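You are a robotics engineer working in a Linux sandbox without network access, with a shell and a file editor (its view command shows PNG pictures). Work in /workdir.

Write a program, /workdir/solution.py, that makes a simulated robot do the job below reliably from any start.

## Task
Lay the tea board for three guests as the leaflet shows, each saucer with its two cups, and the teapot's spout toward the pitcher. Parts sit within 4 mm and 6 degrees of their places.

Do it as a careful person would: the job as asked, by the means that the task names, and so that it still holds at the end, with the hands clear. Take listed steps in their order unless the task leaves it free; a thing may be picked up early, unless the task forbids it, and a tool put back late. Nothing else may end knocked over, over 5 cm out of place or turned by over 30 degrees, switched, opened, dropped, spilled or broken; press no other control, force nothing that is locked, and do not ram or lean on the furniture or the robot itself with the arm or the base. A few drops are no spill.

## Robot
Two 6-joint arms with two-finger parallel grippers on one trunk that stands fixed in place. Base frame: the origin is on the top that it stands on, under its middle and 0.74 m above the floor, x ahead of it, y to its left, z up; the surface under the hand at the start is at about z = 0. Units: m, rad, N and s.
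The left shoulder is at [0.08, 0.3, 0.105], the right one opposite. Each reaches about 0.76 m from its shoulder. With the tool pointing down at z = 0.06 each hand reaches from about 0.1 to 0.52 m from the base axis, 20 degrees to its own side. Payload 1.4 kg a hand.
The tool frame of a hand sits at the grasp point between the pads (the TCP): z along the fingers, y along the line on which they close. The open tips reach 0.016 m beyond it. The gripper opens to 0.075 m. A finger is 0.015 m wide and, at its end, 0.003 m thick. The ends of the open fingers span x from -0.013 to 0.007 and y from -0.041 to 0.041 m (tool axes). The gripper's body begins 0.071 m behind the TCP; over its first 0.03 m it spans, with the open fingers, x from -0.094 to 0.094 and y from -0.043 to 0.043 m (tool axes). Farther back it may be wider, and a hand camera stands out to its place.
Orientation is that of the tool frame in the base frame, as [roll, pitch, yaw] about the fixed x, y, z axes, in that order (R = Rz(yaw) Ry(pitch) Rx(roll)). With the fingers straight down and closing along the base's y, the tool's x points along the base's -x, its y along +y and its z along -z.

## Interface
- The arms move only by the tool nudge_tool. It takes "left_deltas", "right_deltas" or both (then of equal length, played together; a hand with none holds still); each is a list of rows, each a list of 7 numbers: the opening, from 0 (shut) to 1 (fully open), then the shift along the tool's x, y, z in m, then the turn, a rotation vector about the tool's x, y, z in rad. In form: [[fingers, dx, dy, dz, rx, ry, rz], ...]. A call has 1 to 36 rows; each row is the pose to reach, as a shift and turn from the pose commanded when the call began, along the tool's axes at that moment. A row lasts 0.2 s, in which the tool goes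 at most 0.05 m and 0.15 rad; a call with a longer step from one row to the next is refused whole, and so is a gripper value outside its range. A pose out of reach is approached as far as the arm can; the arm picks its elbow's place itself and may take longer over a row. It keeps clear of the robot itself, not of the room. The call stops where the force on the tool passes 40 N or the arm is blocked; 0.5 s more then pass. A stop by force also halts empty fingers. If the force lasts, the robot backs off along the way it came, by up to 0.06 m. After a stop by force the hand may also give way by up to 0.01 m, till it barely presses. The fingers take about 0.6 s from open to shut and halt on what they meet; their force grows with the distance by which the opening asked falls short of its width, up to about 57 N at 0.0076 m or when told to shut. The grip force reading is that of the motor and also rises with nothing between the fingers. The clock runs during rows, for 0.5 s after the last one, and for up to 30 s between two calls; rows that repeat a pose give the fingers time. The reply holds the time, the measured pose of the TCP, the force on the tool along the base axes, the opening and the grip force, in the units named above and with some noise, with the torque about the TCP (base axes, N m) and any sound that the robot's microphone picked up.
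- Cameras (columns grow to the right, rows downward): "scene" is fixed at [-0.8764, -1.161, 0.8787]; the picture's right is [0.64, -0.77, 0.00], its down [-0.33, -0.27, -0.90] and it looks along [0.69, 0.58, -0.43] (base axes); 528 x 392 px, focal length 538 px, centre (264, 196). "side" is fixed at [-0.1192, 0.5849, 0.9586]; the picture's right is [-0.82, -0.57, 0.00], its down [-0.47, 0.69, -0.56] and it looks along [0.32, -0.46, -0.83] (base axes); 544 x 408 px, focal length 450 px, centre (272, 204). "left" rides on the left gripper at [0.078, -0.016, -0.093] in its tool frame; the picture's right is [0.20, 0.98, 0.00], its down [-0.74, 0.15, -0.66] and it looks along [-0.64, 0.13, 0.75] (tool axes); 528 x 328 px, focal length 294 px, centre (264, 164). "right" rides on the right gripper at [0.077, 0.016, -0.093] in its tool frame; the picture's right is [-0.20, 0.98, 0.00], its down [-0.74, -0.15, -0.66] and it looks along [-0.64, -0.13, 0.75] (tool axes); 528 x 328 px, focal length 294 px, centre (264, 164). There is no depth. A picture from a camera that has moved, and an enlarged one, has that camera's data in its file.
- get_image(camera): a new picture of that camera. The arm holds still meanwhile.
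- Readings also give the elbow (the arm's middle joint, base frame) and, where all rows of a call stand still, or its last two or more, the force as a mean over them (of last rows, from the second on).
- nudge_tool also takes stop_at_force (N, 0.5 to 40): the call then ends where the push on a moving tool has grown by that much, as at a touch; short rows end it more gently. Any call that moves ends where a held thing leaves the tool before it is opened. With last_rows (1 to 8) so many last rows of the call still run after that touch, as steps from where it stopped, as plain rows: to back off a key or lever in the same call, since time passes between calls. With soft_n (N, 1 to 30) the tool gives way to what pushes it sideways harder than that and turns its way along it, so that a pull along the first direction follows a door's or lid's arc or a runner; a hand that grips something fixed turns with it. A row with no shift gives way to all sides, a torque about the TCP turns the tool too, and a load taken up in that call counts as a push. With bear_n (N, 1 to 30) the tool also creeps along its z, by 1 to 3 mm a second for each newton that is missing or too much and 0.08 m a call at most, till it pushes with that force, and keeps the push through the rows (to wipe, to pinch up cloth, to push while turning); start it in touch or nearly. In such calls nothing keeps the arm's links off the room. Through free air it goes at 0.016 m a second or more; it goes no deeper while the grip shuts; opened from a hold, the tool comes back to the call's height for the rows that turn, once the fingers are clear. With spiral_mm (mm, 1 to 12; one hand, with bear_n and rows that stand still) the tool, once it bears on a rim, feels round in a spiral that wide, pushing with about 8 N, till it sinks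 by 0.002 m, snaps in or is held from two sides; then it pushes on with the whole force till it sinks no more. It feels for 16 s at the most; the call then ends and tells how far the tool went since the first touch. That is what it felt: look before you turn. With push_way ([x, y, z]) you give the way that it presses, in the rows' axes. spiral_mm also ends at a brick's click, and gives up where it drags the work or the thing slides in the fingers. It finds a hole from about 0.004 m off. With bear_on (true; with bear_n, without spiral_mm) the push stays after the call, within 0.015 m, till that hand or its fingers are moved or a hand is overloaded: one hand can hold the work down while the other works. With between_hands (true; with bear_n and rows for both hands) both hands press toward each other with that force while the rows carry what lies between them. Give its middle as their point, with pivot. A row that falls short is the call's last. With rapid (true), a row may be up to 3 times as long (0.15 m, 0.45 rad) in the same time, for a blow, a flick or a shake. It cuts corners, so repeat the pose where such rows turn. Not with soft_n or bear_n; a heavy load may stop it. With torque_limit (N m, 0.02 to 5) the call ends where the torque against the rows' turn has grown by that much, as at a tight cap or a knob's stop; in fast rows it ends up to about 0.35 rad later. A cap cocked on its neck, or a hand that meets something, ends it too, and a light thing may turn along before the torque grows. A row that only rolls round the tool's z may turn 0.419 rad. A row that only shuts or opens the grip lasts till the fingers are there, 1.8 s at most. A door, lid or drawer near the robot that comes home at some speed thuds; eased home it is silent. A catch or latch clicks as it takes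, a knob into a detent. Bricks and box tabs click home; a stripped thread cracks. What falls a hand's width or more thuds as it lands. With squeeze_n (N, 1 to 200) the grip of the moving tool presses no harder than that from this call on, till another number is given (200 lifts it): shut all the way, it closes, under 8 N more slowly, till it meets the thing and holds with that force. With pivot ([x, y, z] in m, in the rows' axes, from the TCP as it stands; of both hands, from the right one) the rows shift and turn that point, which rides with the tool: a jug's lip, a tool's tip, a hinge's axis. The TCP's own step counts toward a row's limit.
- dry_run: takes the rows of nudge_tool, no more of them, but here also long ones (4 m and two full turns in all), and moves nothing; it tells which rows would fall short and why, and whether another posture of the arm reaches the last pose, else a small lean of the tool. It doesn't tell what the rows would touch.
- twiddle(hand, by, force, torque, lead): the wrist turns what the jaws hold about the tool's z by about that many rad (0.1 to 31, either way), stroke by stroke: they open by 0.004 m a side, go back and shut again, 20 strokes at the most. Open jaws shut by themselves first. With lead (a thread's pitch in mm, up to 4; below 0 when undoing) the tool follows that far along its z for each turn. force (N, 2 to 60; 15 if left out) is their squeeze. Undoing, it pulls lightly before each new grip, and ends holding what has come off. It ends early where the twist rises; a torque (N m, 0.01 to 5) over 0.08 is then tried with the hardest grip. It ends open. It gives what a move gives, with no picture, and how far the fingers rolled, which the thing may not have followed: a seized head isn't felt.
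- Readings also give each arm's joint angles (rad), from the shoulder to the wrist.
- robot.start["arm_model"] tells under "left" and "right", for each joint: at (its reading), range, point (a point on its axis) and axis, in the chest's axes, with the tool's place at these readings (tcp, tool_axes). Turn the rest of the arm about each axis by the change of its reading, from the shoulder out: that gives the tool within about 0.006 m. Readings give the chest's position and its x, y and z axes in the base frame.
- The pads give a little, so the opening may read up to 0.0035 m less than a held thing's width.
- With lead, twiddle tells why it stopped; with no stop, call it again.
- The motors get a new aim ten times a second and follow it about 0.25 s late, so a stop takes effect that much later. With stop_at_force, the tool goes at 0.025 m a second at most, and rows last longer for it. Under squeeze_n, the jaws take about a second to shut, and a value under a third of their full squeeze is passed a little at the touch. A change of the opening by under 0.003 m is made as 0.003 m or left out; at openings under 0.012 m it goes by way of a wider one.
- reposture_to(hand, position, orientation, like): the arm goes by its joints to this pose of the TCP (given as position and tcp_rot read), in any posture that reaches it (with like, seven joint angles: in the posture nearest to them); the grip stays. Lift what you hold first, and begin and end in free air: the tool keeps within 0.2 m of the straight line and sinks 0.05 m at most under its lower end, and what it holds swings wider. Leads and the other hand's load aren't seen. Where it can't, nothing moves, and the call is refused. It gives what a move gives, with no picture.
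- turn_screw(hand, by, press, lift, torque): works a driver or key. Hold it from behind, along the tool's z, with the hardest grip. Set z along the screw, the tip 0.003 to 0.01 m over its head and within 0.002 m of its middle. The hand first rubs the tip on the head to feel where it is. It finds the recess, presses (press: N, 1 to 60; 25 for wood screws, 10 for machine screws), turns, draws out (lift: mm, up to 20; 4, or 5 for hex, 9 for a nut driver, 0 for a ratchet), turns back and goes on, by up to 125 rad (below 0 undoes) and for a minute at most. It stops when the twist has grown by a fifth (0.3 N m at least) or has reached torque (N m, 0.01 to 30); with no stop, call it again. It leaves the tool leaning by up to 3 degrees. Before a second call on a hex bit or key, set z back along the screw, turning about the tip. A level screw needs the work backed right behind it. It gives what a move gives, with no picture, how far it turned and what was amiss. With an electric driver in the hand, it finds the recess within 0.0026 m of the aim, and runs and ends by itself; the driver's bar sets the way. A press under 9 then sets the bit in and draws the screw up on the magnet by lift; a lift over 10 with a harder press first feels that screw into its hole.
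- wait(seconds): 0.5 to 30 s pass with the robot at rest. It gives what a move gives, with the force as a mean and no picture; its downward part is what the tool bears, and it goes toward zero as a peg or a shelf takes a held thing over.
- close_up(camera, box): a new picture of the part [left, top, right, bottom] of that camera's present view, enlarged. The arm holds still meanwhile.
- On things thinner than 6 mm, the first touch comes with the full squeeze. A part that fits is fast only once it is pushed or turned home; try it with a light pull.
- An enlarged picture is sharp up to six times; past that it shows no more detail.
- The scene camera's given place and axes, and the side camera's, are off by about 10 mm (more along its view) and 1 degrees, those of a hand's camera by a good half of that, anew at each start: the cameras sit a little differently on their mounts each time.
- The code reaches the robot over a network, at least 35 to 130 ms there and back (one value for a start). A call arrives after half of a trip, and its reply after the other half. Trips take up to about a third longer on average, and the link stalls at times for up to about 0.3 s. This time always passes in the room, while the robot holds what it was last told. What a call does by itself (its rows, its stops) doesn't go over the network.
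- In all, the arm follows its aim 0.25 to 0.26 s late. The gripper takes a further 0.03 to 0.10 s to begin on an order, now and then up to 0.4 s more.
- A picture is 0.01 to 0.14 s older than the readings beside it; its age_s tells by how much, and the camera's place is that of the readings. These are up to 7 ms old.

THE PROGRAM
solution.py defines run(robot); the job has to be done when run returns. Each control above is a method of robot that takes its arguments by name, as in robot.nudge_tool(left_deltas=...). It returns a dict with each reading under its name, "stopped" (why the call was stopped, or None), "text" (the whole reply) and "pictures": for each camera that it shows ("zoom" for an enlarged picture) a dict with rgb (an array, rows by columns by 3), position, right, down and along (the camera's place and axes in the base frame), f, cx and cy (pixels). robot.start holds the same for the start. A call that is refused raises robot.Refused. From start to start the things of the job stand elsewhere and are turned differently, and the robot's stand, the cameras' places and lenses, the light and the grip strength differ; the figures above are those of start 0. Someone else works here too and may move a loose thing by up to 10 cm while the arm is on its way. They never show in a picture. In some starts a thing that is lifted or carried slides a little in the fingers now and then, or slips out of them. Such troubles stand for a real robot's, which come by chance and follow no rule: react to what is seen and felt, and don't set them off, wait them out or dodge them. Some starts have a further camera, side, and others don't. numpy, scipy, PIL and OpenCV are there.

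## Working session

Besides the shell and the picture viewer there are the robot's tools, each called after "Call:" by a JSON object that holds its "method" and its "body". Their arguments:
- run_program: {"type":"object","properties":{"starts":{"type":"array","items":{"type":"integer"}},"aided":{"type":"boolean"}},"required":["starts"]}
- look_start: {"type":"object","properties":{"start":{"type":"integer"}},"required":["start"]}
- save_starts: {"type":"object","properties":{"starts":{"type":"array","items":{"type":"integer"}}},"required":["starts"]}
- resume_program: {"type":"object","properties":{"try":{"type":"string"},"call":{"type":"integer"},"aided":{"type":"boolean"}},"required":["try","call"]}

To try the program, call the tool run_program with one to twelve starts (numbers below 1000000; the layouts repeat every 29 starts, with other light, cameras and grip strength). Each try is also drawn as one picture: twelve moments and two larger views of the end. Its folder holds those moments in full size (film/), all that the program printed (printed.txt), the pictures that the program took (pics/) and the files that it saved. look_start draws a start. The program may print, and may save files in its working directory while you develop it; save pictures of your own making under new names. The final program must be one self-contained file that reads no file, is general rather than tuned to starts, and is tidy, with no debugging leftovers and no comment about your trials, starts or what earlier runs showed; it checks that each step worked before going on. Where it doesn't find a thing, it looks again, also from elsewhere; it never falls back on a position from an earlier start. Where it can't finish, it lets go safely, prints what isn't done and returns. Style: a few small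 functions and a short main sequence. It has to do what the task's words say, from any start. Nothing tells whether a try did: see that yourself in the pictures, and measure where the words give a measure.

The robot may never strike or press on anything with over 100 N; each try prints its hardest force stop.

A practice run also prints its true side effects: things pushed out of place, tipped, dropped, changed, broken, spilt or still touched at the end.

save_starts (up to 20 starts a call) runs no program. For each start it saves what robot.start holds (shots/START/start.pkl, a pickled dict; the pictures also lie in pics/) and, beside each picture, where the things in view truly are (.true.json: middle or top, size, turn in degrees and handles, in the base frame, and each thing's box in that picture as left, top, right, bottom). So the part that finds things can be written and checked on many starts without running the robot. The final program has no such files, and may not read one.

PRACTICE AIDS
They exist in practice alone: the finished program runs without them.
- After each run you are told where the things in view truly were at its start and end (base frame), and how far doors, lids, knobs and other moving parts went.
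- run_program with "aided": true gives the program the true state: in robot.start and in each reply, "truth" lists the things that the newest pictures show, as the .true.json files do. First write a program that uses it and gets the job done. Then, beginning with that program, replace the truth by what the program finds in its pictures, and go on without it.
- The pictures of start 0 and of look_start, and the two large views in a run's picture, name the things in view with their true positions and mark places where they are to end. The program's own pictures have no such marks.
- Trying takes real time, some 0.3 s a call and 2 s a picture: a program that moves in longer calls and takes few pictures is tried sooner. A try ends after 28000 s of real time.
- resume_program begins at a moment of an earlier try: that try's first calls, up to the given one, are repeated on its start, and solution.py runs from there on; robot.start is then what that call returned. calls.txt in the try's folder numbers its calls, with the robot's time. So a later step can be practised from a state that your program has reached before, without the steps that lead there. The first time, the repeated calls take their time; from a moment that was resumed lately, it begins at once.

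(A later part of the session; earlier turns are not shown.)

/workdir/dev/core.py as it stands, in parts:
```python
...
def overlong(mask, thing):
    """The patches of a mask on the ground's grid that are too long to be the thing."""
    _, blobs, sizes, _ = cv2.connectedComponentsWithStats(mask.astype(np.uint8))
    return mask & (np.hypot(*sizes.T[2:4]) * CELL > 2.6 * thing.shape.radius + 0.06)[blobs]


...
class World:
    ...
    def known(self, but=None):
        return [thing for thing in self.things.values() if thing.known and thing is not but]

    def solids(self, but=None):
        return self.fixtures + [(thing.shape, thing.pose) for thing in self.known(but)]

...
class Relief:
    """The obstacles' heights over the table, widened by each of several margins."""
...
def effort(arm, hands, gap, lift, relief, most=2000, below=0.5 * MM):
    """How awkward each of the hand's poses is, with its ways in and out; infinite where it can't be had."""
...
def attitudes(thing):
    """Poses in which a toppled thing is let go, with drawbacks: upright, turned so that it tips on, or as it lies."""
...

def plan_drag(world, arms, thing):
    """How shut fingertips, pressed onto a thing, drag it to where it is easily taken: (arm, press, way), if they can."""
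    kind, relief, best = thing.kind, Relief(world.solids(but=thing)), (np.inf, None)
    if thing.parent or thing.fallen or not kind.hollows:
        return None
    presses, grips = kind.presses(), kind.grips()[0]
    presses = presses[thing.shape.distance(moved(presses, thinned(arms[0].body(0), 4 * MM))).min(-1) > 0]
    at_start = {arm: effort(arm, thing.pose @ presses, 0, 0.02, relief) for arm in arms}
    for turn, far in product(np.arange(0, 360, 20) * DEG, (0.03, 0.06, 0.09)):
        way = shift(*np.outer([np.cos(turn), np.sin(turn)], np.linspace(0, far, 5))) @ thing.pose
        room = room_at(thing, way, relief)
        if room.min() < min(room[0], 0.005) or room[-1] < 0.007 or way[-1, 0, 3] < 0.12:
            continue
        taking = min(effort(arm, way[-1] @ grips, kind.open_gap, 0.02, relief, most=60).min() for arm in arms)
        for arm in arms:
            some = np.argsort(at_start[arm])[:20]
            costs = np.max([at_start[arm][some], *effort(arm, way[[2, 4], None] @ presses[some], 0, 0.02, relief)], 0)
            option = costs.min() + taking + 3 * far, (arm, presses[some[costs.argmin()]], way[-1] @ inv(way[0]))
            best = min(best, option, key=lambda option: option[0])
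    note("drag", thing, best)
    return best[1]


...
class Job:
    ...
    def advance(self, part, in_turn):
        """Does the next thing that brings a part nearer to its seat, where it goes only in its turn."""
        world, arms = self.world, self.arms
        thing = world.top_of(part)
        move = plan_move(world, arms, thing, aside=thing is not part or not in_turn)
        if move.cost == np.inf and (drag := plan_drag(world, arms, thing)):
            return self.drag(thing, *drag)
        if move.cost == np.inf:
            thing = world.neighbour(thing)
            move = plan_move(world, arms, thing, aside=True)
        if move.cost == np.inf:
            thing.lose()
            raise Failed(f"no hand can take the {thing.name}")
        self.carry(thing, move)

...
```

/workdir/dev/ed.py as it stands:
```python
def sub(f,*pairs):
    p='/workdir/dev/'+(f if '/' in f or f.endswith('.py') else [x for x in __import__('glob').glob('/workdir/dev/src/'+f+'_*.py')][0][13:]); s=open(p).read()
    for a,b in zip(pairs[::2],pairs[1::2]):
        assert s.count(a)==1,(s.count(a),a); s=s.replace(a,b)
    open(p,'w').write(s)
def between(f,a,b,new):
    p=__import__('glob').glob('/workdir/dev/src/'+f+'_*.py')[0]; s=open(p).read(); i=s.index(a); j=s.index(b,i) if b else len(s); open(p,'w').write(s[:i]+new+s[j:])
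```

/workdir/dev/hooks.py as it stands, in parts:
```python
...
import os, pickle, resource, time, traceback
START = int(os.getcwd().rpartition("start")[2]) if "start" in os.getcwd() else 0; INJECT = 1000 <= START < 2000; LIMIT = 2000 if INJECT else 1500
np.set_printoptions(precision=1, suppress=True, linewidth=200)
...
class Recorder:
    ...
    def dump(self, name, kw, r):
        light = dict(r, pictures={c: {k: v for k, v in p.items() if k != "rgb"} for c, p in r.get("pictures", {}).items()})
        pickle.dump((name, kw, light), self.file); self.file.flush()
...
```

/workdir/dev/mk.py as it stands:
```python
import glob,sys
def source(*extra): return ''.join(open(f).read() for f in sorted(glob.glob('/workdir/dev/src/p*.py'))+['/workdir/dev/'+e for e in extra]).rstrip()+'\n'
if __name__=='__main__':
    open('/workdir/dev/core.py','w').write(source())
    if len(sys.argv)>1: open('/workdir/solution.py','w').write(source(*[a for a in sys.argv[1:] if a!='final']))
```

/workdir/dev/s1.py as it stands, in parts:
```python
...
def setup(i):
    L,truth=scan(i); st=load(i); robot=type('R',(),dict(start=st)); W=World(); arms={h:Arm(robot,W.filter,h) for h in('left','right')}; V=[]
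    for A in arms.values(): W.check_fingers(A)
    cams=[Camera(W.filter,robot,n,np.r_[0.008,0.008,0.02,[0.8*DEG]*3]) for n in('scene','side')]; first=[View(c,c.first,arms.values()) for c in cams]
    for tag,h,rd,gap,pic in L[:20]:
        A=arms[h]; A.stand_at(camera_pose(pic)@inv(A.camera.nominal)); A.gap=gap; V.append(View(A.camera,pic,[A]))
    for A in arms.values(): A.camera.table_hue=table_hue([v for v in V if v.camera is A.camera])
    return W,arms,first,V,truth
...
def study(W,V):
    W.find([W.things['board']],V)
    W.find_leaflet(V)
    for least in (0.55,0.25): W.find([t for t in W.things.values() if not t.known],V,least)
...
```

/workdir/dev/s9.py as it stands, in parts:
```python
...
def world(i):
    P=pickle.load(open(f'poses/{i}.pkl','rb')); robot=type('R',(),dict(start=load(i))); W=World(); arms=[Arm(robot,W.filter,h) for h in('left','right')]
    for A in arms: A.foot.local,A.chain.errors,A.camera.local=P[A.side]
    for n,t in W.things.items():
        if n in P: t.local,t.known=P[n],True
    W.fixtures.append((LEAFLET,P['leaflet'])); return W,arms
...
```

```bash
cd /workdir/dev; export OMP_NUM_THREADS=1 OPENBLAS_NUM_THREADS=1; cat > t3.py <<'EOF'
from s1 import *
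for i in map(int,sys.argv[1:]):
    W,arms,first,V,truth=setup(i); study(W,V)
    P={t.name:t.pose for t in W.known()}; P['leaflet']=W.fixtures[-1][1]
    for A in arms.values(): P[A.side]=A.foot.local,A.chain.errors,A.camera.local
    pickle.dump(P,open(f'poses/{i}.pkl','wb')); print(len(P))
EOF
python t3.py 11; (python dry.py 11 20 $(seq 0 10) 12 13 > o1.txt 2>&1 &); (python dry.py $(seq 14 19) $(seq 21 28) > o2.txt 2>&1 &) ; sleep 540; cat o1.txt o2.txt | cut -c1-260
```

```text
23
11 60 s 21 pitcher>r3.2/60,60 scoop>r4.0/10,10 | views [4, 3]
20 50 s 21 block:l2.4/30,30 scoop:l2.4/-30,60 brush>l3.4/25,25 brush:l2.3/-25,65 ws:l4.9/-10,-10 bs>l2.7/40,40 | views [4, 3]
0 65 s 23 pitcher>r2.9/40,40 block>r3.1/15,15 scoop>r3.7/30,30 brush>r4.2/15,15 brush:r2.4/-20,70 | views [3, 3]
1 53 s 21 scoop>r3.4/-20,-20 ws>r3.1/5,5 | views [3, 4]
2 48 s 20 brush>r3.8/35,35 brush:l2.3/-35,55 | views [4, 3]
3 55 s 22 grate>r2.4/20,20 scoop>l3.2/5,5 brush>l3.0/0,0 ws:l4.2/5,5 | views [4, 4]
4 52 s 22 pitcher>l2.4/45,45 block>r2.3/0,0 scoop>l3.5/-10,-10 brush:l3.0/-15,75 | views [3, 3]
5 66 s 21 block>r2.6/5,5 brush>l3.5/30,30 brush:l2.3/-25,65 DRAG ws l [-90.  -0.] | views [4, 3]
6 64 s 20 scoop>r3.3/20,20 brush:r2.3/-20,70 wtc:r2.8/-45,-45 | views [4, 4]
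14 52 s 20 scoop>r4.0/45,45 | views [2, 4]
15 51 s 23 block>r3.3/0,0 scoop>l4.1/-15,-15 scoop:l2.2/-30,60 brush>l3.4/-20,-20 brush:l2.3/-25,65 bs>l2.1/-5,-5 | views [3, 3]
16 50 s 22 block>r2.9/-20,-20 brush>r3.8/5,5 ws>l1.9/0,0 | views [3, 4]
17 54 s 19 pitcher:r3.0/70,70 scoop:r2.5/-25,65 | views [5, 3]
18 67 s 24 pan:r2.5/25,25 grate>r2.2/15,15 pitcher>r2.9/45,45 block:r2.6/60,60 brush:r2.4/40,-50 ws>l2.4/5,5 bs>l2.1/-10,-10 btc>l3.0/0,0 | views [3, 3]
19 66 s 21 teapot>r3.0/-45,-45 brush>r3.6/30,30 brush:l2.4/-35,55 | views [3, 3]
21 65 s 19 brush:l3.3/-10,80 | views [4, 4]
22 49 s 20 scoop>r3.6/-15,-15 scoop:r2.5/-25,65 brush:r2.3/-25,65 | views [3, 4]
23 48 s 20 scoop:l2.7/-20,70 brush>l3.8/25,25 | views [3, 3]
```

```bash
cd /workdir/dev; export OMP_NUM_THREADS=1 OPENBLAS_NUM_THREADS=1; sleep 280; tail -n +10 o1.txt o2.txt | cut -c1-260; python - <<'EOF'
from ed import *
sub('p8','''def plan_drag(world, arms, thing):
    """How shut fingertips, pressed onto a thing, drag it to where it is easily taken: (arm, press, way), if they can."""
    kind, relief, best = thing.kind, Relief(world.solids(but=thing)), (np.inf, None)
    if thing.parent or thing.fallen or not kind.hollows:
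        return None
''','''def plan_drag(world, arms, thing, move):
    """How fingertips, pressed onto a thing, drag it to where it is far easier to take: (arm, press, way), or None."""
    kind, relief, best = thing.kind, Relief(world.solids(but=thing)), (np.inf, None)
    if thing.parent or thing.fallen or not kind.hollows:
        return None
    if move.cost < np.inf:
        best = effort(move.arm, thing.pose @ move.pick, kind.open_gap, 0.02, relief) - 1, None
''')
sub('p9','if move.cost == np.inf and (drag := plan_drag(world, arms, thing)):','if move.cost > 4.5 and (drag := plan_drag(world, arms, thing, move)):')
EOF
python mk.py; python dry.py 20 | cut -c1-700
```

```text
==> o1.txt <==
7 52 s 21 DRAG strainer r [-46. -39.] scoop>l3.6/40,40 brush>r3.5/10,10 | views [3, 4]
8 63 s 21 brush:r2.3/-25,65 gs>l2.3/5,5 ws:l3.5/10,10 bs>l2.3/5,5 | views [5, 4]
9 45 s 20 scoop:l2.6/-25,65 brush>l3.4/20,20 brush:l2.3/-25,65 | views [4, 3]
10 53 s 22 scoop>l3.5/-20,-20 scoop:l2.2/-25,65 brush>l3.5/-10,-10 gs>l4.0/50,50 | views [3, 3]
12 52 s 20 scoop:r2.4/-10,80 ws>l2.6/-5,-5 | views [5, 4]
13 54 s 21 block>r2.3/15,15 brush>l3.1/20,20 | views [3, 4]

==> o2.txt <==
24 56 s 20 scoop:l2.4/-30,60 brush>l3.3/10,10 | views [3, 4]
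25 51 s 21 scoop>l3.2/30,30 ws>l2.6/10,10 | views [4, 3]
26 53 s 21 block>r2.2/-10,-10 brush>l3.1/25,25 bs:l2.4/0,0 | views [4, 3]
27 51 s 21 block>r2.5/10,10 bs>l2.2/5,5 | views [3, 4]
28 50 s 21 teapot>r2.9/15,15 brush>l3.5/40,40 | views [3, 3]
20 54 s 21 pan:l1.5/5,5 grate:r1.1/35,35 teapot:r1.6/40,40 infuser:r1.1/40,40 lid:r1.2/45,45 pitcher:r0.9/15,15 strainer:r0.8/20,20 block:l2.4/30,30 scoop:l2.4/-30,60 brush>l3.4/25,25 brush:l2.3/-25,65 gs:l1.0/5,5 DRAG ws l [ 23. -19.] ws:l1.5/15,15 bs>l2.7/40,40 bs:r1.0/0,0 gac:l0.8/15,15 wac:l0.8/15,15 bac:l0.8/20,20 gtc:l0.9/30,30 wtc:l0.8/15,15 btc:l0.9/20,20 | views [4, 3]
```

```bash
cd /workdir/dev; sed -i 's/LIMIT = 2000 if INJECT else 1500/LIMIT = 2600 if INJECT else 1900/' hooks.py
cp -r src src_ctx11; python mk.py hooks.py
```

```text
(no output)
```

Call:
{"method": "run_program", "body": {"starts": [11,18,20,22,23,24,25,26,27,28], "aided": true}}

```text
start 11: the program ran to its end; ended at 903 s after 644 calls; force stops 0; side effects: none; picture: runs/033_start11/film.png
truly, at the start (base frame, m): drip pan middle [0.165, -0.429, 0.015], turned 68.0 degrees; bamboo grate middle [0.163, -0.251, 0.009], turned 91.0 degrees; clay teapot middle [0.462, -0.724, 0.031], turned -75.0 degrees; teapot infuser middle [0.248, -0.602, 0.024], turned -72.0 degrees; clay lid middle [0.524, -0.433, 0.016], turned -79.0 degrees; sharing pitcher middle [0.72, -0.533, 0.033], turned 104.0 degrees; copper strainer middle [0.607, -0.561, 0.01], turned -23.0 degrees; tool block middle [0.364, -0.514, 0.025], turned -128.0 degrees; bamboo scoop middle [0.549, -0.127, 0.006], turned 15.0 degrees; pot brush middle [0.501, -0.304, 0.006], turned -180.0 degrees; green oblong saucer middle [0.195, 0.022, 0.008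], turned -147.0 degrees; green tasting cup middle [0.445, 0.034, 0.015], turned -83.0 degrees; green aroma cup middle [0.354, 0.221, 0.025], turned 117.0 degrees; white oblong saucer middle [0.624, 0.09, 0.008], turned -55.0 degrees; white tasting cup middle [0.124, 0.158, 0.015], turned 159.0 degrees; white aroma cup middle [0.528, 0.287, 0.025], turned 11.0 degrees
truly, at the end (base frame, m): drip pan middle [0.418, -0.176, 0.023], turned -90.0 degrees; bamboo grate middle [0.418, -0.176, 0.041], turned -90.0 degrees; clay teapot middle [0.419, -0.179, 0.076], turned -90.0 degrees; teapot infuser middle [0.42, -0.177, 0.092], turned -14.0 degrees; clay lid middle [0.42, -0.178, 0.125], turned -50.0 degrees; sharing pitcher middle [0.418, -0.318, 0.053], turned -90.0 degrees; copper strainer middle [0.418, -0.317, 0.089], turned 9.0 degrees; tool block middle [0.418, -0.059, 0.039], turned -90.0 degrees; bamboo scoop middle [0.435, -0.06, 0.093], turned -89.0 degrees; pot brush middle [0.4, -0.059, 0.089], turned -90.0 degrees; green oblong saucer middle [0.316, -0.087, 0.029], turned -90.0 degrees; green tasting cup middle [0.315, -0.109, 0.046], turned 7.0 degrees; green aroma cup middle [0.317, -0.061, 0.056], turned 87.0 degrees; white oblong saucer middle [0.315, -0.201, 0.029], turned -90.0 degrees; white tasting cup middle [0.315, -0.222, 0.046], turned 98.0 degrees; white aroma cup middle [0.315, -0.173, 0.056], turned -80.0 degrees
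The tea board is laid.

start 18: the program ran to its end; ended at 1402 s after 457 calls; force stops 0; side effects: none; picture: runs/033_start18/film.png
truly, at the start (base frame, m): drip pan middle [0.009, -0.154, 0.015], turned -146.0 degrees; bamboo grate middle [0.233, -0.242, 0.009], turned 18.0 degrees; clay teapot middle [0.45, -0.239, 0.031], turned -83.0 degrees; teapot infuser middle [0.325, -0.455, 0.024], turned -97.0 degrees; clay lid middle [0.229, -0.406, 0.016], turned 88.0 degrees; sharing pitcher middle [0.613, -0.245, 0.033], turned 100.0 degrees; copper strainer middle [0.591, -0.395, 0.01], turned -123.0 degrees; tool block middle [0.402, -0.374, 0.025], turned -129.0 degrees; bamboo scoop middle [0.472, 0.115, 0.006], turned -4.0 degrees; pot brush middle [0.482, -0.081, 0.006], turned 176.0 degrees; green oblong saucer middle [0.148, 0.046, 0.008], turned -81.0 degrees; green tasting cup middle [0.537, 0.338, 0.015], turned 164.0 degrees; green aroma cup middle [0.409, 0.467, 0.025], turned 80.0 degrees; white oblong saucer middle [0.429, 0.327, 0.008], turned -129.0 degrees; white tasting cup middle [0.162, 0.509, 0.015], turned 28.0 degrees; white aroma cup middle [0.506, 0.457, 0.025], turned 179.0 degrees
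truly, at the end (base frame, m): drip pan middle [0.011, -0.157, 0.015], turned -147.0 degrees; bamboo grate middle [0.233, -0.242, 0.009], turned 18.0 degrees; clay teapot middle [0.45, -0.239, 0.031], turned -83.0 degrees; teapot infuser middle [0.325, -0.455, 0.024], turned -97.0 degrees; clay lid middle [0.229, -0.406, 0.016], turned 88.0 degrees; sharing pitcher middle [0.613, -0.245, 0.033], turned 100.0 degrees; copper strainer middle [0.591, -0.395, 0.01], turned -123.0 degrees; tool block middle [0.402, -0.374, 0.025], turned -129.0 degrees; bamboo scoop middle [0.472, 0.115, 0.006], turned -4.0 degrees; pot brush middle [0.482, -0.081, 0.006], turned 176.0 degrees; green oblong saucer middle [0.148, 0.046, 0.008], turned -81.0 degrees; green tasting cup middle [0.537, 0.338, 0.015], turned 164.0 degrees; green aroma cup middle [0.409, 0.467, 0.025], turned 80.0 degrees; white oblong saucer middle [0.429, 0.327, 0.008], turned -129.0 degrees; white tasting cup middle [0.162, 0.509, 0.015], turned 28.0 degrees; white aroma cup middle [0.506, 0.457, 0.025], turned 179.0 degrees
Stopped: gave up: no hand can take the pan
Not in place: pan, grate, teapot, infuser, lid, pitcher, strainer, block, scoop, brush, green saucer, white saucer, blue saucer, green aroma cup, white aroma cup, blue aroma cup, green tasting cup, white tasting cup, blue tasting cup

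start 20: the program ran to its end; ended at 1459 s after 926 calls; force stops 0; side effects: none; picture: runs/033_start20/film.png
truly, at the start (base frame, m): drip pan middle [0.158, -0.048, 0.015], turned 148.0 degrees; bamboo grate middle [0.321, -0.215, 0.009], turned -96.0 degrees; clay teapot middle [0.453, -0.17, 0.031], turned -85.0 degrees; teapot infuser middle [0.546, -0.39, 0.024], turned -138.0 degrees; clay lid middle [0.241, -0.403, 0.016], turned 173.0 degrees; sharing pitcher middle [0.453, -0.326, 0.033], turned -56.0 degrees; copper strainer middle [0.584, -0.23, 0.01], turned 50.0 degrees; tool block middle [0.126, -0.189, 0.025], turned 75.0 degrees; bamboo scoop middle [0.516, 0.19, 0.006], turned -8.0 degrees; pot brush middle [0.513, 0.031, 0.006], turned -169.0 degrees; green oblong saucer middle [0.346, 0.388, 0.008], turned 74.0 degrees; green tasting cup middle [0.57, 0.315, 0.015], turned -135.0 degrees; green aroma cup middle [0.16, 0.403, 0.025], turned -53.0 degrees; white oblong saucer middle [0.099, 0.162, 0.008], turned 21.0 degrees; white tasting cup middle [0.461, 0.52, 0.015], turned -69.0 degrees; white aroma cup middle [0.329, 0.534, 0.025], turned 73.0 degrees
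truly, at the end (base frame, m): drip pan middle [0.417, 0.125, 0.023], turned 89.0 degrees; bamboo grate middle [0.416, 0.126, 0.041], turned -91.0 degrees; clay teapot middle [0.416, 0.124, 0.076], turned -90.0 degrees; teapot infuser middle [0.416, 0.125, 0.092], turned -84.0 degrees; clay lid middle [0.416, 0.125, 0.125], turned -128.0 degrees; sharing pitcher middle [0.418, -0.018, 0.053], turned -90.0 degrees; copper strainer middle [0.419, -0.018, 0.089], turned 26.0 degrees; tool block middle [0.416, 0.24, 0.039], turned 90.0 degrees; bamboo scoop middle [0.434, 0.241, 0.093], turned -89.0 degrees; pot brush middle [0.398, 0.241, 0.089], turned -90.0 degrees; green oblong saucer middle [0.314, 0.213, 0.029], turned -90.0 degrees; green tasting cup middle [0.313, 0.191, 0.046], turned 135.0 degrees; green aroma cup middle [0.315, 0.239, 0.056], turned -53.0 degrees; white oblong saucer middle [0.315, 0.1, 0.029], turned -91.0 degrees; white tasting cup middle [0.315, 0.077, 0.046], turned -161.0 degrees; white aroma cup middle [0.316, 0.126, 0.056], turned 41.0 degrees
The tea board is laid.

start 22: the program ran to its end; ended at 983 s after 685 calls; force stops 0; side effects: none; picture: runs/033_start22/film.png
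truly, at the start (base frame, m): drip pan middle [0.146, -0.495, 0.015], turned 142.0 degrees; bamboo grate middle [0.308, -0.459, 0.009], turned 41.0 degrees; clay teapot middle [0.472, -0.531, 0.031], turned -101.0 degrees; teapot infuser middle [0.233, -0.608, 0.024], turned -73.0 degrees; clay lid middle [0.322, -0.588, 0.016], turned -132.0 degrees; sharing pitcher middle [0.572, -0.452, 0.033], turned -97.0 degrees; copper strainer middle [0.666, -0.537, 0.01], turned 4.0 degrees; tool block middle [0.512, -0.651, 0.025], turned -119.0 degrees; bamboo scoop middle [0.51, -0.13, 0.006], turned 5.0 degrees; pot brush middle [0.524, -0.294, 0.006], turned 176.0 degrees; green oblong saucer middle [0.161, 0.039, 0.008], turned -143.0 degrees; green tasting cup middle [0.361, 0.233, 0.015], turned 13.0 degrees; green aroma cup middle [0.454, 0.137, 0.025], turned -118.0 degrees; white oblong saucer middle [0.403, 0.048, 0.008], turned -40.0 degrees; white tasting cup middle [0.26, 0.22, 0.015], turned 69.0 degrees; white aroma cup middle [0.57, 0.114, 0.025], turned -18.0 degrees
truly, at the end (base frame, m): drip pan middle [0.417, -0.174, 0.023], turned 90.0 degrees; bamboo grate middle [0.418, -0.174, 0.041], turned 90.0 degrees; clay teapot middle [0.418, -0.175, 0.076], turned -90.0 degrees; teapot infuser middle [0.419, -0.172, 0.092], turned -14.0 degrees; clay lid middle [0.419, -0.172, 0.125], turned -72.0 degrees; sharing pitcher middle [0.417, -0.317, 0.053], turned -90.0 degrees; copper strainer middle [0.417, -0.318, 0.089], turned 61.0 degrees; tool block middle [0.417, -0.06, 0.039], turned -90.0 degrees; bamboo scoop middle [0.435, -0.06, 0.093], turned -90.0 degrees; pot brush middle [0.399, -0.06, 0.089], turned -89.0 degrees; green oblong saucer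 middle [0.316, -0.087, 0.029], turned -90.0 degrees; green tasting cup middle [0.316, -0.11, 0.046], turned -77.0 degrees; green aroma cup middle [0.316, -0.061, 0.056], turned -148.0 degrees; white oblong saucer middle [0.315, -0.201, 0.029], turned -90.0 degrees; white tasting cup middle [0.316, -0.223, 0.046], turned 38.0 degrees; white aroma cup middle [0.315, -0.175, 0.056], turned -48.0 degrees
The tea board is laid.

start 23: the program ran to its end; ended at 970 s after 699 calls; force stops 0; side effects: none; picture: runs/033_start23/film.png
truly, at the start (base frame, m): drip pan middle [0.424, -0.322, 0.015], turned 12.0 degrees; bamboo grate middle [0.289, -0.084, 0.009], turned -81.0 degrees; clay teapot middle [0.458, -0.086, 0.031], turned -83.0 degrees; teapot infuser middle [0.239, -0.249, 0.024], turned -124.0 degrees; clay lid middle [0.343, -0.229, 0.016], turned -20.0 degrees; sharing pitcher middle [0.545, -0.015, 0.033], turned -90.0 degrees; copper strainer middle [0.642, -0.147, 0.01], turned 171.0 degrees; tool block middle [0.15, -0.1, 0.025], turned 3.0 degrees; bamboo scoop middle [0.541, 0.279, 0.006], turned -9.0 degrees; pot brush middle [0.568, 0.106, 0.006], turned -179.0 degrees; green oblong saucer middle [0.27, 0.477, 0.008], turned 72.0 degrees; green tasting cup middle [0.315, 0.701, 0.015], turned 101.0 degrees; green aroma cup middle [0.579, 0.398, 0.025], turned 94.0 degrees; white oblong saucer middle [0.404, 0.455, 0.008], turned -87.0 degrees; white tasting cup middle [0.647, 0.59, 0.015], turned 20.0 degrees; white aroma cup middle [0.437, 0.608, 0.025], turned -164.0 degrees
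truly, at the end (base frame, m): drip pan middle [0.418, 0.225, 0.023], turned 90.0 degrees; bamboo grate middle [0.419, 0.224, 0.041], turned -90.0 degrees; clay teapot middle [0.419, 0.221, 0.076], turned -91.0 degrees; teapot infuser middle [0.419, 0.222, 0.092], turned -36.0 degrees; clay lid middle [0.419, 0.222, 0.125], turned 9.0 degrees; sharing pitcher middle [0.416, 0.082, 0.053], turned -87.0 degrees; copper strainer middle [0.417, 0.082, 0.089], turned -129.0 degrees; tool block middle [0.416, 0.34, 0.039], turned 91.0 degrees; bamboo scoop middle [0.435, 0.34, 0.093], turned -89.0 degrees; pot brush middle [0.398, 0.34, 0.089], turned -89.0 degrees; green oblong saucer middle [0.314, 0.314, 0.029], turned -91.0 degrees; green tasting cup middle [0.313, 0.292, 0.046], turned 10.0 degrees; green aroma cup middle [0.315, 0.342, 0.056], turned 92.0 degrees; white oblong saucer middle [0.316, 0.2, 0.029], turned -89.0 degrees; white tasting cup middle [0.316, 0.179, 0.046], turned -74.0 degrees; white aroma cup middle [0.314, 0.228, 0.056], turned 165.0 degrees
The tea board is laid.

start 24: the program ran to its end; ended at 885 s after 634 calls; force stops 0; side effects: none; picture: runs/033_start24/film.png
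truly, at the start (base frame, m): drip pan middle [0.271, -0.249, 0.015], turned 83.0 degrees; bamboo grate middle [0.27, -0.087, 0.009], turned -90.0 degrees; clay teapot middle [0.414, -0.307, 0.031], turned 165.0 degrees; teapot infuser middle [0.442, -0.1, 0.024], turned -5.0 degrees; clay lid middle [0.359, -0.085, 0.016], turned -37.0 degrees; sharing pitcher middle [0.524, -0.012, 0.033], turned -92.0 degrees; copper strainer middle [0.61, -0.268, 0.01], turned 112.0 degrees; tool block middle [0.155, -0.021, 0.025], turned -73.0 degrees; bamboo scoop middle [0.562, 0.281, 0.006], turned 0.0 degrees; pot brush middle [0.534, 0.12, 0.006], turned -167.0 degrees; green oblong saucer middle [0.407, 0.471, 0.008], turned -160.0 degrees; green tasting cup middle [0.509, 0.479, 0.015], turned -86.0 degrees; green aroma cup middle [0.457, 0.555, 0.025], turned 109.0 degrees; white oblong saucer middle [0.115, 0.586, 0.008], turned 84.0 degrees; white tasting cup middle [0.132, 0.415, 0.015], turned 79.0 degrees; white aroma cup middle [0.447, 0.647, 0.025], turned 170.0 degrees
truly, at the end (base frame, m): drip pan middle [0.417, 0.224, 0.023], turned 90.0 degrees; bamboo grate middle [0.418, 0.224, 0.041], turned -91.0 degrees; clay teapot middle [0.419, 0.223, 0.076], turned -90.0 degrees; teapot infuser middle [0.419, 0.225, 0.092], turned 55.0 degrees; clay lid middle [0.419, 0.225, 0.125], turned 52.0 degrees; sharing pitcher middle [0.418, 0.082, 0.053], turned -91.0 degrees; copper strainer middle [0.419, 0.082, 0.089], turned 171.0 degrees; tool block middle [0.417, 0.34, 0.039], turned -92.0 degrees; bamboo scoop middle [0.435, 0.34, 0.093], turned -91.0 degrees; pot brush middle [0.399, 0.341, 0.089], turned -92.0 degrees; green oblong saucer middle [0.315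, 0.313, 0.029], turned -90.0 degrees; green tasting cup middle [0.316, 0.291, 0.046], turned -169.0 degrees; green aroma cup middle [0.316, 0.34, 0.056], turned 78.0 degrees; white oblong saucer middle [0.316, 0.2, 0.029], turned -90.0 degrees; white tasting cup middle [0.317, 0.178, 0.046], turned -8.0 degrees; white aroma cup middle [0.317, 0.227, 0.056], turned 135.0 degrees
The tea board is laid.

start 25: the program ran to its end; ended at 1016 s after 770 calls; force stops 0; side effects: none; picture: runs/033_start25/film.png
truly, at the start (base frame, m): drip pan middle [0.229, -0.46, 0.015], turned -57.0 degrees; bamboo grate middle [0.336, -0.414, 0.009], turned -86.0 degrees; clay teapot middle [0.465, -0.417, 0.031], turned -80.0 degrees; teapot infuser middle [0.476, -0.538, 0.024], turned -171.0 degrees; clay lid middle [0.157, -0.583, 0.016], turned 89.0 degrees; sharing pitcher middle [0.585, -0.352, 0.033], turned 148.0 degrees; copper strainer middle [0.685, -0.417, 0.01], turned -65.0 degrees; tool block middle [0.14, -0.145, 0.025], turned 136.0 degrees; bamboo scoop middle [0.534, 0.005, 0.006], turned 17.0 degrees; pot brush middle [0.547, -0.213, 0.006], turned 165.0 degrees; green oblong saucer middle [0.084, 0.144, 0.008], turned 17.0 degrees; green tasting cup middle [0.603, 0.304, 0.015], turned 138.0 degrees; green aroma cup middle [0.428, 0.167, 0.025], turned -44.0 degrees; white oblong saucer middle [0.356, 0.238, 0.008], turned 172.0 degrees; white tasting cup middle [0.199, 0.052, 0.015], turned 127.0 degrees; white aroma cup middle [0.52, 0.112, 0.025], turned 132.0 degrees
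truly, at the end (base frame, m): drip pan middle [0.418, -0.075, 0.023], turned 90.0 degrees; bamboo grate middle [0.419, -0.075, 0.041], turned 90.0 degrees; clay teapot middle [0.42, -0.078, 0.076], turned -90.0 degrees; teapot infuser middle [0.421, -0.075, 0.092], turned -113.0 degrees; clay lid middle [0.421, -0.075, 0.125], turned 178.0 degrees; sharing pitcher middle [0.416, -0.218, 0.053], turned -90.0 degrees; copper strainer middle [0.416, -0.218, 0.089], turned -66.0 degrees; tool block middle [0.416, 0.04, 0.039], turned -90.0 degrees; bamboo scoop middle [0.434, 0.04, 0.093], turned -90.0 degrees; pot brush middle [0.399, 0.041, 0.089], turned -90.0 degrees; green oblong saucer middle [0.316, 0.014, 0.029], turned -90.0 degrees; green tasting cup middle [0.317, -0.008, 0.046], turned 97.0 degrees; green aroma cup middle [0.317, 0.04, 0.056], turned -73.0 degrees; white oblong saucer middle [0.316, -0.1, 0.029], turned -91.0 degrees; white tasting cup middle [0.315, -0.122, 0.046], turned -114.0 degrees; white aroma cup middle [0.316, -0.074, 0.056], turned 102.0 degrees
The tea board is laid.

start 26: the program ran to its end; ended at 1561 s after 328 calls; force stops 0; side effects: none; picture: runs/033_start26/film.png
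truly, at the start (base frame, m): drip pan middle [0.277, -0.184, 0.015], turned -92.0 degrees; bamboo grate middle [0.382, -0.17, 0.009], turned -100.0 degrees; clay teapot middle [0.482, -0.219, 0.031], turned -94.0 degrees; teapot infuser middle [0.217, -0.31, 0.024], turned -69.0 degrees; clay lid middle [0.337, -0.304, 0.016], turned -20.0 degrees; sharing pitcher middle [0.6, -0.187, 0.033], turned -138.0 degrees; copper strainer middle [0.506, -0.389, 0.01], turned 39.0 degrees; tool block middle [0.344, -0.446, 0.025], turned -45.0 degrees; bamboo scoop middle [0.529, 0.188, 0.006], turned 8.0 degrees; pot brush middle [0.547, 0.028, 0.006], turned -162.0 degrees; green oblong saucer middle [0.358, 0.523, 0.008], turned -37.0 degrees; green tasting cup middle [0.518, 0.405, 0.015], turned 74.0 degrees; green aroma cup middle [0.633, 0.358, 0.025], turned 37.0 degrees; white oblong saucer middle [0.233, 0.401, 0.008], turned 113.0 degrees; white tasting cup middle [0.472, 0.511, 0.015], turned 77.0 degrees; white aroma cup middle [0.52, 0.307, 0.025], turned 49.0 degrees
truly, at the end (base frame, m): drip pan middle [0.417, 0.125, 0.023], turned -91.0 degrees; bamboo grate middle [0.417, 0.125, 0.041], turned -91.0 degrees; clay teapot middle [0.348, -0.211, 0.03], turned -88.0 degrees; teapot infuser middle [0.217, -0.31, 0.024], turned -69.0 degrees; clay lid middle [0.48, -0.219, 0.016], turned -5.0 degrees; sharing pitcher middle [0.6, -0.187, 0.033], turned -138.0 degrees; copper strainer middle [0.506, -0.389, 0.01], turned 39.0 degrees; tool block middle [0.344, -0.446, 0.025], turned -45.0 degrees; bamboo scoop middle [0.529, 0.188, 0.006], turned 8.0 degrees; pot brush middle [0.547, 0.028, 0.006], turned -162.0 degrees; green oblong saucer middle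 [0.358, 0.523, 0.008], turned -37.0 degrees; green tasting cup middle [0.518, 0.405, 0.015], turned 74.0 degrees; green aroma cup middle [0.633, 0.358, 0.025], turned 37.0 degrees; white oblong saucer middle [0.233, 0.401, 0.008], turned 113.0 degrees; white tasting cup middle [0.472, 0.511, 0.015], turned 77.0 degrees; white aroma cup middle [0.52, 0.307, 0.025], turned 49.0 degrees
Stopped: gave up: no hand can take the teapot
Not in place: teapot, infuser, lid, pitcher, strainer, block, scoop, brush, green saucer, white saucer, blue saucer, green aroma cup, white aroma cup, blue aroma cup, green tasting cup, white tasting cup, blue tasting cup

start 27: the program ran to its end; ended at 1155 s after 782 calls; force stops 0; side effects: none; picture: runs/033_start27/film.png
truly, at the start (base frame, m): drip pan middle [0.127, -0.064, 0.015], turned 61.0 degrees; bamboo grate middle [0.324, -0.277, 0.009], turned -80.0 degrees; clay teapot middle [0.468, -0.291, 0.031], turned -83.0 degrees; teapot infuser middle [0.48, -0.471, 0.024], turned -16.0 degrees; clay lid middle [0.366, -0.458, 0.016], turned 141.0 degrees; sharing pitcher middle [0.608, -0.253, 0.033], turned -178.0 degrees; copper strainer middle [0.606, -0.352, 0.01], turned 0.0 degrees; tool block middle [0.236, -0.375, 0.025], turned 88.0 degrees; bamboo scoop middle [0.509, 0.129, 0.006], turned 4.0 degrees; pot brush middle [0.513, -0.117, 0.006], turned 179.0 degrees; green oblong saucer middle [0.436, 0.27, 0.008], turned 98.0 degrees; green tasting cup middle [0.528, 0.301, 0.015], turned 174.0 degrees; green aroma cup middle [0.421, 0.48, 0.025], turned -83.0 degrees; white oblong saucer middle [0.564, 0.426, 0.008], turned -85.0 degrees; white tasting cup middle [0.175, 0.162, 0.015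], turned 39.0 degrees; white aroma cup middle [0.629, 0.304, 0.025], turned -58.0 degrees
truly, at the end (base frame, m): drip pan middle [0.418, 0.026, 0.023], turned 90.0 degrees; bamboo grate middle [0.418, 0.026, 0.041], turned 91.0 degrees; clay teapot middle [0.419, 0.025, 0.076], turned -90.0 degrees; teapot infuser middle [0.42, 0.027, 0.092], turned 44.0 degrees; clay lid middle [0.421, 0.027, 0.125], turned -129.0 degrees; sharing pitcher middle [0.417, -0.119, 0.053], turned -90.0 degrees; copper strainer middle [0.417, -0.119, 0.089], turned 30.0 degrees; tool block middle [0.418, 0.14, 0.039], turned 90.0 degrees; bamboo scoop middle [0.436, 0.141, 0.093], turned -90.0 degrees; pot brush middle [0.4, 0.14, 0.089], turned -87.0 degrees; green oblong saucer middle [0.316, 0.114, 0.029], turned -90.0 degrees; green tasting cup middle [0.315, 0.092, 0.046], turned 84.0 degrees; green aroma cup middle [0.317, 0.141, 0.056], turned 132.0 degrees; white oblong saucer middle [0.316, 0.001, 0.029], turned -90.0 degrees; white tasting cup middle [0.317, -0.021, 0.046], turned 39.0 degrees; white aroma cup middle [0.317, 0.028, 0.056], turned -118.0 degrees
The tea board is laid.

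start 28: the program ran to its end; ended at 946 s after 660 calls; force stops 0; side effects: none; picture: runs/033_start28/film.png
truly, at the start (base frame, m): drip pan middle [0.134, 0.019, 0.015], turned -173.0 degrees; bamboo grate middle [0.435, -0.403, 0.009], turned 71.0 degrees; clay teapot middle [0.229, -0.321, 0.031], turned -30.0 degrees; teapot infuser middle [0.19, -0.122, 0.024], turned -56.0 degrees; clay lid middle [0.579, -0.292, 0.016], turned -7.0 degrees; sharing pitcher middle [0.439, -0.195, 0.033], turned -117.0 degrees; copper strainer middle [0.612, -0.164, 0.01], turned 19.0 degrees; tool block middle [0.068, -0.09, 0.025], turned 113.0 degrees; bamboo scoop middle [0.514, 0.146, 0.006], turned -6.0 degrees; pot brush middle [0.513, -0.03, 0.006], turned 176.0 degrees; green oblong saucer middle [0.154, 0.416, 0.008], turned -98.0 degrees; green tasting cup middle [0.554, 0.345, 0.015], turned 78.0 degrees; green aroma cup middle [0.042, 0.462, 0.025], turned 99.0 degrees; white oblong saucer middle [0.447, 0.331, 0.008], turned -12.0 degrees; white tasting cup middle [0.313, 0.576, 0.015], turned 123.0 degrees; white aroma cup middle [0.348, 0.425, 0.025], turned 175.0 degrees
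truly, at the end (base frame, m): drip pan middle [0.417, 0.124, 0.023], turned -90.0 degrees; bamboo grate middle [0.417, 0.124, 0.041], turned -90.0 degrees; clay teapot middle [0.417, 0.122, 0.076], turned -90.0 degrees; teapot infuser middle [0.416, 0.125, 0.092], turned 32.0 degrees; clay lid middle [0.416, 0.126, 0.125], turned 23.0 degrees; sharing pitcher middle [0.416, -0.018, 0.053], turned -89.0 degrees; copper strainer middle [0.416, -0.017, 0.089], turned 18.0 degrees; tool block middle [0.418, 0.24, 0.039], turned -90.0 degrees; bamboo scoop middle [0.436, 0.239, 0.093], turned -90.0 degrees; pot brush middle [0.399, 0.24, 0.089], turned -90.0 degrees; green oblong saucer middle [0.316, 0.213, 0.029], turned -90.0 degrees; green tasting cup middle [0.316, 0.19, 0.046], turned -13.0 degrees; green aroma cup middle [0.316, 0.24, 0.056], turned 38.0 degrees; white oblong saucer middle [0.315, 0.1, 0.029], turned -90.0 degrees; white tasting cup middle [0.316, 0.078, 0.046], turned 3.0 degrees; white aroma cup middle [0.316, 0.126, 0.056], turned 84.0 degrees
The tea board is laid.
```

```bash
cd /workdir/runs; for s in 18 26; do echo == $s; grep -v "STOP\|   see" 033_start$s/log.txt | cut -c1-170 | head -52; done
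```

```text
== 18
[44 62s] CAMERAS ('scene', array([ -3.1,  -2.1, -27.8,   0.5,  -0. ,   0.5])) ('side', array([ 1.3,  1.3, -8.9, -0.3, -0.2, -0.3]))
[44 62s] PLAN pan 2.5 right tilt 15 15 at [   3.8 -154.9    0. ] 
[49 103s] grasp [ 0.7 -1.1  0.3 -0.   0.1  0. ]
[51 106s] TROUBLE it slipped out of the fingers
[53 110s] SEARCH pan
[61 134s] FOUND pan [364.7  75.6  21.5] 16 seat truth ([0.011, -0.157, 0.015], 0)
[61 134s] PLAN none pan [np.float64(inf), np.float64(0.20050264631476522)] [360.7  76.5   7.4]
[61 134s] PLAN none pan [np.float64(inf), np.float64(0.20050264631476522)] [360.7  76.5   7.4]
[61 134s] TROUBLE no hand can take the pan
[61 134s] SEARCH pan
[80 197s] FOUND pan [359.   74.5  21.4] 9 seat truth ([0.011, -0.157, 0.015], 0)
[80 197s] PLAN pan 1.1 left tilt 20 15 at [357.1  73.3   6.9] 
[82 201s] TROUBLE the pan has to be taken in another way
[82 201s] PLAN none pan [np.float64(inf), np.float64(0.251320385864503)] [360.7  77.7  -1.5]
[82 201s] PLAN none pan [np.float64(inf), np.float64(0.251320385864503)] [360.7  77.7  -1.5]
[82 201s] TROUBLE no hand can take the pan
[82 201s] SEARCH pan
[129 344s] find pan 0.23 False False [650.8 231.1  -1.5]
[133 375s] FOUND pan [358.7  74.2  23.6] 8 seat truth ([0.011, -0.157, 0.015], 0)
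[133 375s] PLAN pan 0.9 right tilt 24 30 at [357.2  72.7   9.1] 
[136 387s] TROUBLE the pan has to be taken in another way
[136 387s] PLAN pan 1.1 left tilt -21 -20 at [358.9  60.1   6.7] 
[139 400s] TROUBLE the pan has to be taken in another way
[139 400s] PLAN pan 1.3 left tilt -2 -5 at [363.8  71.9   6.5] 
[141 408s] TROUBLE the pan has to be taken in another way
[141 408s] PLAN pan 2.6 left tilt -30 -30 at [360.5  79.6   3. ] 
[143 416s] TROUBLE the pan has to be taken in another way
[143 416s] PLAN pan 1.8 right tilt 50 55 at [362.   73.6   2.7] 
[146 430s] TROUBLE the pan has to be taken in another way
[146 430s] PLAN none pan [np.float64(inf), np.float64(0.4601118994782535)] [359.6  73.3   0.3]
[146 430s] PLAN none pan [np.float64(inf), np.float64(0.4601118994782535)] [359.6  73.3   0.3]
[146 430s] TROUBLE no hand can take the pan
[146 430s] SEARCH pan
[165 496s] FOUND pan [357.7  73.5  21.5] 9 seat truth ([0.011, -0.157, 0.015], 0)
[165 496s] PLAN pan 1.7 left tilt 49 45 at [355.7  72.3   7. ] 
[167 501s] TROUBLE the pan has to be taken in another way
[167 501s] PLAN pan 3.3 left tilt 1 -5 at [355.5  72.7   4. ] 
[169 505s] TROUBLE the pan has to be taken in another way
[169 505s] PLAN pan 2.3 right tilt 11 15 at [359.8  80.4   3.2] 
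[176 523s] grasp [ 1.3  0.4 -0.3 -0.2  0.1  0. ]
[179 530s] TROUBLE the fingers missed the pan
[179 530s] SEARCH pan
[198 592s] FOUND pan [357.   73.4  21.7] 9 seat truth ([0.011, -0.157, 0.015], 0)
[198 592s] PLAN pan 3.0 left tilt 50 45 at [355.   72.1   7.2] 
[200 598s] TROUBLE the pan has to be taken in another way
[200 598s] PLAN none pan [np.float64(inf), np.float64(0.8017927386500132)] [356.4  75.6  -3.2]
[200 598s] PLAN none pan [np.float64(inf), np.float64(0.8017927386500132)] [356.4  75.6  -3.2]
[200 598s] TROUBLE no hand can take the pan
[200 598s] SEARCH pan
[218 654s] FOUND pan [356.8  73.5  21.5] 9 seat truth ([0.011, -0.157, 0.015], 0)
[218 654s] PLAN pan 3.2 right tilt 51 55 at [354.8  72.5   7. ] 
[221 668s] TROUBLE the pan has to be taken in another way
== 26
[44 60s] CAMERAS ('scene', array([ 4.8,  3.8,  5.4, -0.7,  0.6, -0.2])) ('side', array([ -1.5,   1.1, -20.1,   0.1,  -0. ,   0.2]))
[44 60s] PLAN pan 1.1 right tilt 40 40 at [ 274.5 -183.1   -0. ] 
[49 100s] grasp [-0.1  0.9 -0.4  0.5  0.5  0.2]
[64 116s] lower [-1.  -1.7 18.7 -0.2  0.4  0.1] F [ 0.8  0.6 -0.5] gap 57.1
[66 120s]    circle 2.2 [-2.3 -0.5  4.7] [ 1.2 -0.3  1.1  0.  -0.1  0. ] F [2.3 2.4 0.6]
[71 123s] down [-0.2 -0.6 -0.5  0.2 -0.2 -0.1] F [1.8 0.9 3.2] gap 57.1
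[76 126s] PLACED pan [ 0.4 -0.1 -0.4 -0.1  0.1  0. ]
[76 126s] PLAN grate 1.3 left tilt 30 30 at [ 380.3 -169.9   -0.2] 
[86 150s] grasp [ 0.  -1.  -0.  -0.2 -0.2  0.1]
[101 164s] lower [ 0.7  0.4  9.8  0.1 -0.1  0.1] F [-2.5 -0.2 -2.5] gap 56.9
[103 168s]    circle 2.2 [-1.  -0.9  4.1] [-0.5 -1.5  3.9 -0.9  0.7  0.3] F [-0.1  0.5  9.3]
[104 171s]    circle 3.5 [-0.5 -1.5  3.9] [ 1.7 -0.8 -0.9 -0.7 -0.  -0.4] F [ 3.6 -0.5  1.7]
[109 172s] down [ 0.1 -0.6  0.3 -0.7 -0.2 -0.5] F [ 1.6 -0.1  2.9] gap 56.9
[114 176s] PLACED grate [ 0.2  0.2  0.1  0.1 -0.1 -0.7]
[114 176s] PLAN teapot 1.7 right tilt 40 40 at [ 480.8 -216.2    0. ] 
[120 191s] grasp [ 1.4 -0.   0.1  0.1 -0.1  0.3]
[123 197s] TROUBLE it slipped out of the fingers
[125 200s] SEARCH teapot
[139 239s] find teapot 0.41 False False [ 343.5 -208.6    1.9]
[139 239s] find teapot 0.40 True True [ 343.6 -210.4    1.1]
[139 239s] FOUND teapot [ 343.9 -210.4   29.6] 179 fallen truth ([0.348, -0.211, 0.03], 180)
[139 239s] RIGHT teapot 179 [ 343.9 -210.4   29.6] none
[139 239s] PLAN lid 1.8 right tilt 10 10 at [ 333.3 -304.6   -0. ] ('spot', array([ 476.1, -218.3]))
[144 274s] grasp [-0.3 -1.2 -1.1 -0.1  0.2  0.3]
[153 287s] ASIDE lid 
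[153 287s] RIGHT teapot 180 [ 344.4 -210.6   30.1] none
[153 287s] RIGHT teapot 180 [ 344.4 -210.6   30.1] none
[153 287s] TROUBLE no hand can take the teapot
[153 287s] SEARCH teapot
[159 304s] find teapot 0.53 False False [ 344.2 -207.4   -2.8]
[159 304s] find teapot 0.51 True True [ 344.  -211.6   -1.5]
[159 304s] FOUND teapot [ 344.6 -210.5   30.1] 180 fallen truth ([0.348, -0.211, 0.03], 180)
[159 304s] RIGHT teapot 180 [ 344.6 -210.5   30.1] none
[159 304s] RIGHT teapot 180 [ 344.6 -210.5   30.1] none
[159 304s] TROUBLE no hand can take the teapot
[159 304s] SEARCH teapot
[165 348s] find teapot 0.53 False False [ 344.2 -211.3   -2.6]
[165 348s] find teapot 0.52 True True [ 345.2 -208.5   -1.4]
[165 348s] FOUND teapot [ 344.6 -211.1   29.4] 179 fallen truth ([0.348, -0.211, 0.03], 180)
[165 348s] RIGHT teapot 179 [ 344.6 -211.1   29.4] none
[165 348s] RIGHT teapot 179 [ 344.6 -211.1   29.4] none
[165 348s] TROUBLE no hand can take the teapot
[165 348s] SEARCH teapot
[171 393s] find teapot 0.53 False False [ 344.6 -212.2   -1.9]
[171 393s] find teapot 0.44 True True [ 344.4 -209.     0.2]
[171 393s] FOUND teapot [ 344.8 -211.    29.8] 180 fallen truth ([0.348, -0.211, 0.03], 180)
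[171 393s] RIGHT teapot 180 [ 344.8 -211.    29.8] none
[171 393s] RIGHT teapot 180 [ 344.8 -211.    29.8] none
[171 393s] TROUBLE no hand can take the teapot
[171 393s] SEARCH teapot
[177 437s] find teapot 0.56 False False [ 344.5 -209.5   -2.3]
[177 437s] find teapot 0.42 True True [ 344.1 -208.4   -0.1]
```

```bash
cd /workdir/runs; for s in 11 20 22 23 24 25 27 28; do echo == $s; grep "TROUBLE\|LOST\|blocked\|DRAG\|CRASH\|route\|FOUND" 033_start$s/log.txt | cut -c1-130 | head -24; done
```

```text
== 11
== 20
[106 177s] blocked [-1.1 -9.8  4.5 -3.1 -0.3 -1. ] F [-1.2  0.1 -1.1] gap 57.3
[248 357s] TROUBLE the strainer has to be taken in another way
[250 364s] TROUBLE the strainer is not where it was
[276 398s] blocked [ 0.9  0.9  2.3  3.6 -1.4 -0.6] F [-2.5 -1.6 -0.2] gap 55.8
[292 417s] blocked [ 0.8  1.   2.1  3.3 -1.5 -0.9] F [0.4 1.8 3. ] gap 55.8
[309 437s] blocked [ 1.9  1.4  3.1  2.5 -6.5 -1.5] F [-1.5 -1.7  1. ] gap 55.8
[327 459s] blocked [ 1.3  1.5  2.4  2.9 -1.7 -0.4] F [-1.1 -0.9 -0.5] gap 55.8
[343 478s] blocked [ 0.6  0.8  2.3  3.2 -0.8  0.1] F [1.6 0.3 0.2] gap 55.8
[361 500s] blocked [ 1.2  0.6  2.5  3.2 -1.3 -3.3] F [-1.  -1.2 -1.6] gap 55.8
[519 736s] DRAG white saucer 0.5414219906620074 [ 23.  -19.3]
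[535 772s] FOUND white saucer [108.6 157.    7.1] 0 table truth ([0.11, 0.155, 0.008], 0)
[589 879s] TROUBLE it slipped out of the fingers
[599 903s] FOUND blue saucer [321.2 375.    7. ] 0 table truth None
[820 1252s] LOST pitcher
[824 1263s] FOUND pitcher [420.7 -18.7  55.8] 1 seat truth ([0.418, -0.017, 0.053], 0)
[843 1299s] TROUBLE the pitcher has to be taken in another way
== 22
[223 288s] TROUBLE the fingers can't get at the strainer
[361 466s] TROUBLE it slipped out of the fingers
[371 498s] FOUND green saucer [156.7  38.9   7.1] 0 table truth ([0.165, 0.042, 0.008], 0)
[500 695s] TROUBLE the blue aroma cup is not where it was
[508 726s] FOUND blue aroma cup [499.3  66.3  24.9] 0 table truth None
== 23
[258 350s] blocked [-0.1 -0.1  3.7  0.5 -0.1 -0.7] F [-3.3 -3.3 -1.5] gap 56.3
[430 585s] blocked [-0.1  1.2  2.8  2.   0.2 -0. ] F [-3.4  0.8 -1. ] gap 49.3
== 24
[260 377s] TROUBLE the block is not where it was
== 25
[322 417s] blocked [ 5.4 -1.4 -4.5  0.1 -2.1  0.4] F [ 1.7 -1.7  0.7] gap 11.4
[394 516s] blocked [-1.7  1.9  1.   0.5  3.6  0.2] F [-1.1 -2.6 -1.1] gap 11.5
[414 539s] blocked [-2.4 -0.3  3.5  1.7  3.3 -0.1] F [ 2.1  1.  -1.2] gap 11.5
[634 819s] TROUBLE it slipped out of the fingers
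[640 826s] FOUND green tasting cup [561.9 278.2  18.1] 60 fallen truth ([0.577, 0.278, 0.019], 59)
[642 833s] TROUBLE the green tasting cup has to be taken in another way
[663 864s] FOUND green tasting cup [495.9 374.   14.8] 0 table truth ([0.512, 0.374, 0.015], 0)
== 27
[77 136s] blocked [ 0.9  0.1  2.1  1.3 -0.1  0.1] F [-0.2  0.3 -2.6] gap 57.5
[464 661s] blocked [ 2.7  1.6  4.7  0.4 -1.4 -0.2] F [-1.3  0.5  0. ] gap 49.4
[531 759s] TROUBLE the green aroma cup is not where it was
[544 786s] FOUND green aroma cup [448.6 578.2  15. ] 89 fallen truth ([0.463, 0.573, 0.015], 89)
[565 829s] FOUND green aroma cup [425.8 333.2  14.2] 92 fallen truth ([0.439, 0.328, 0.015], 89)
[587 879s] FOUND green aroma cup [477.9 249.7  25. ] 0 table truth ([0.489, 0.245, 0.025], 0)
== 28
```

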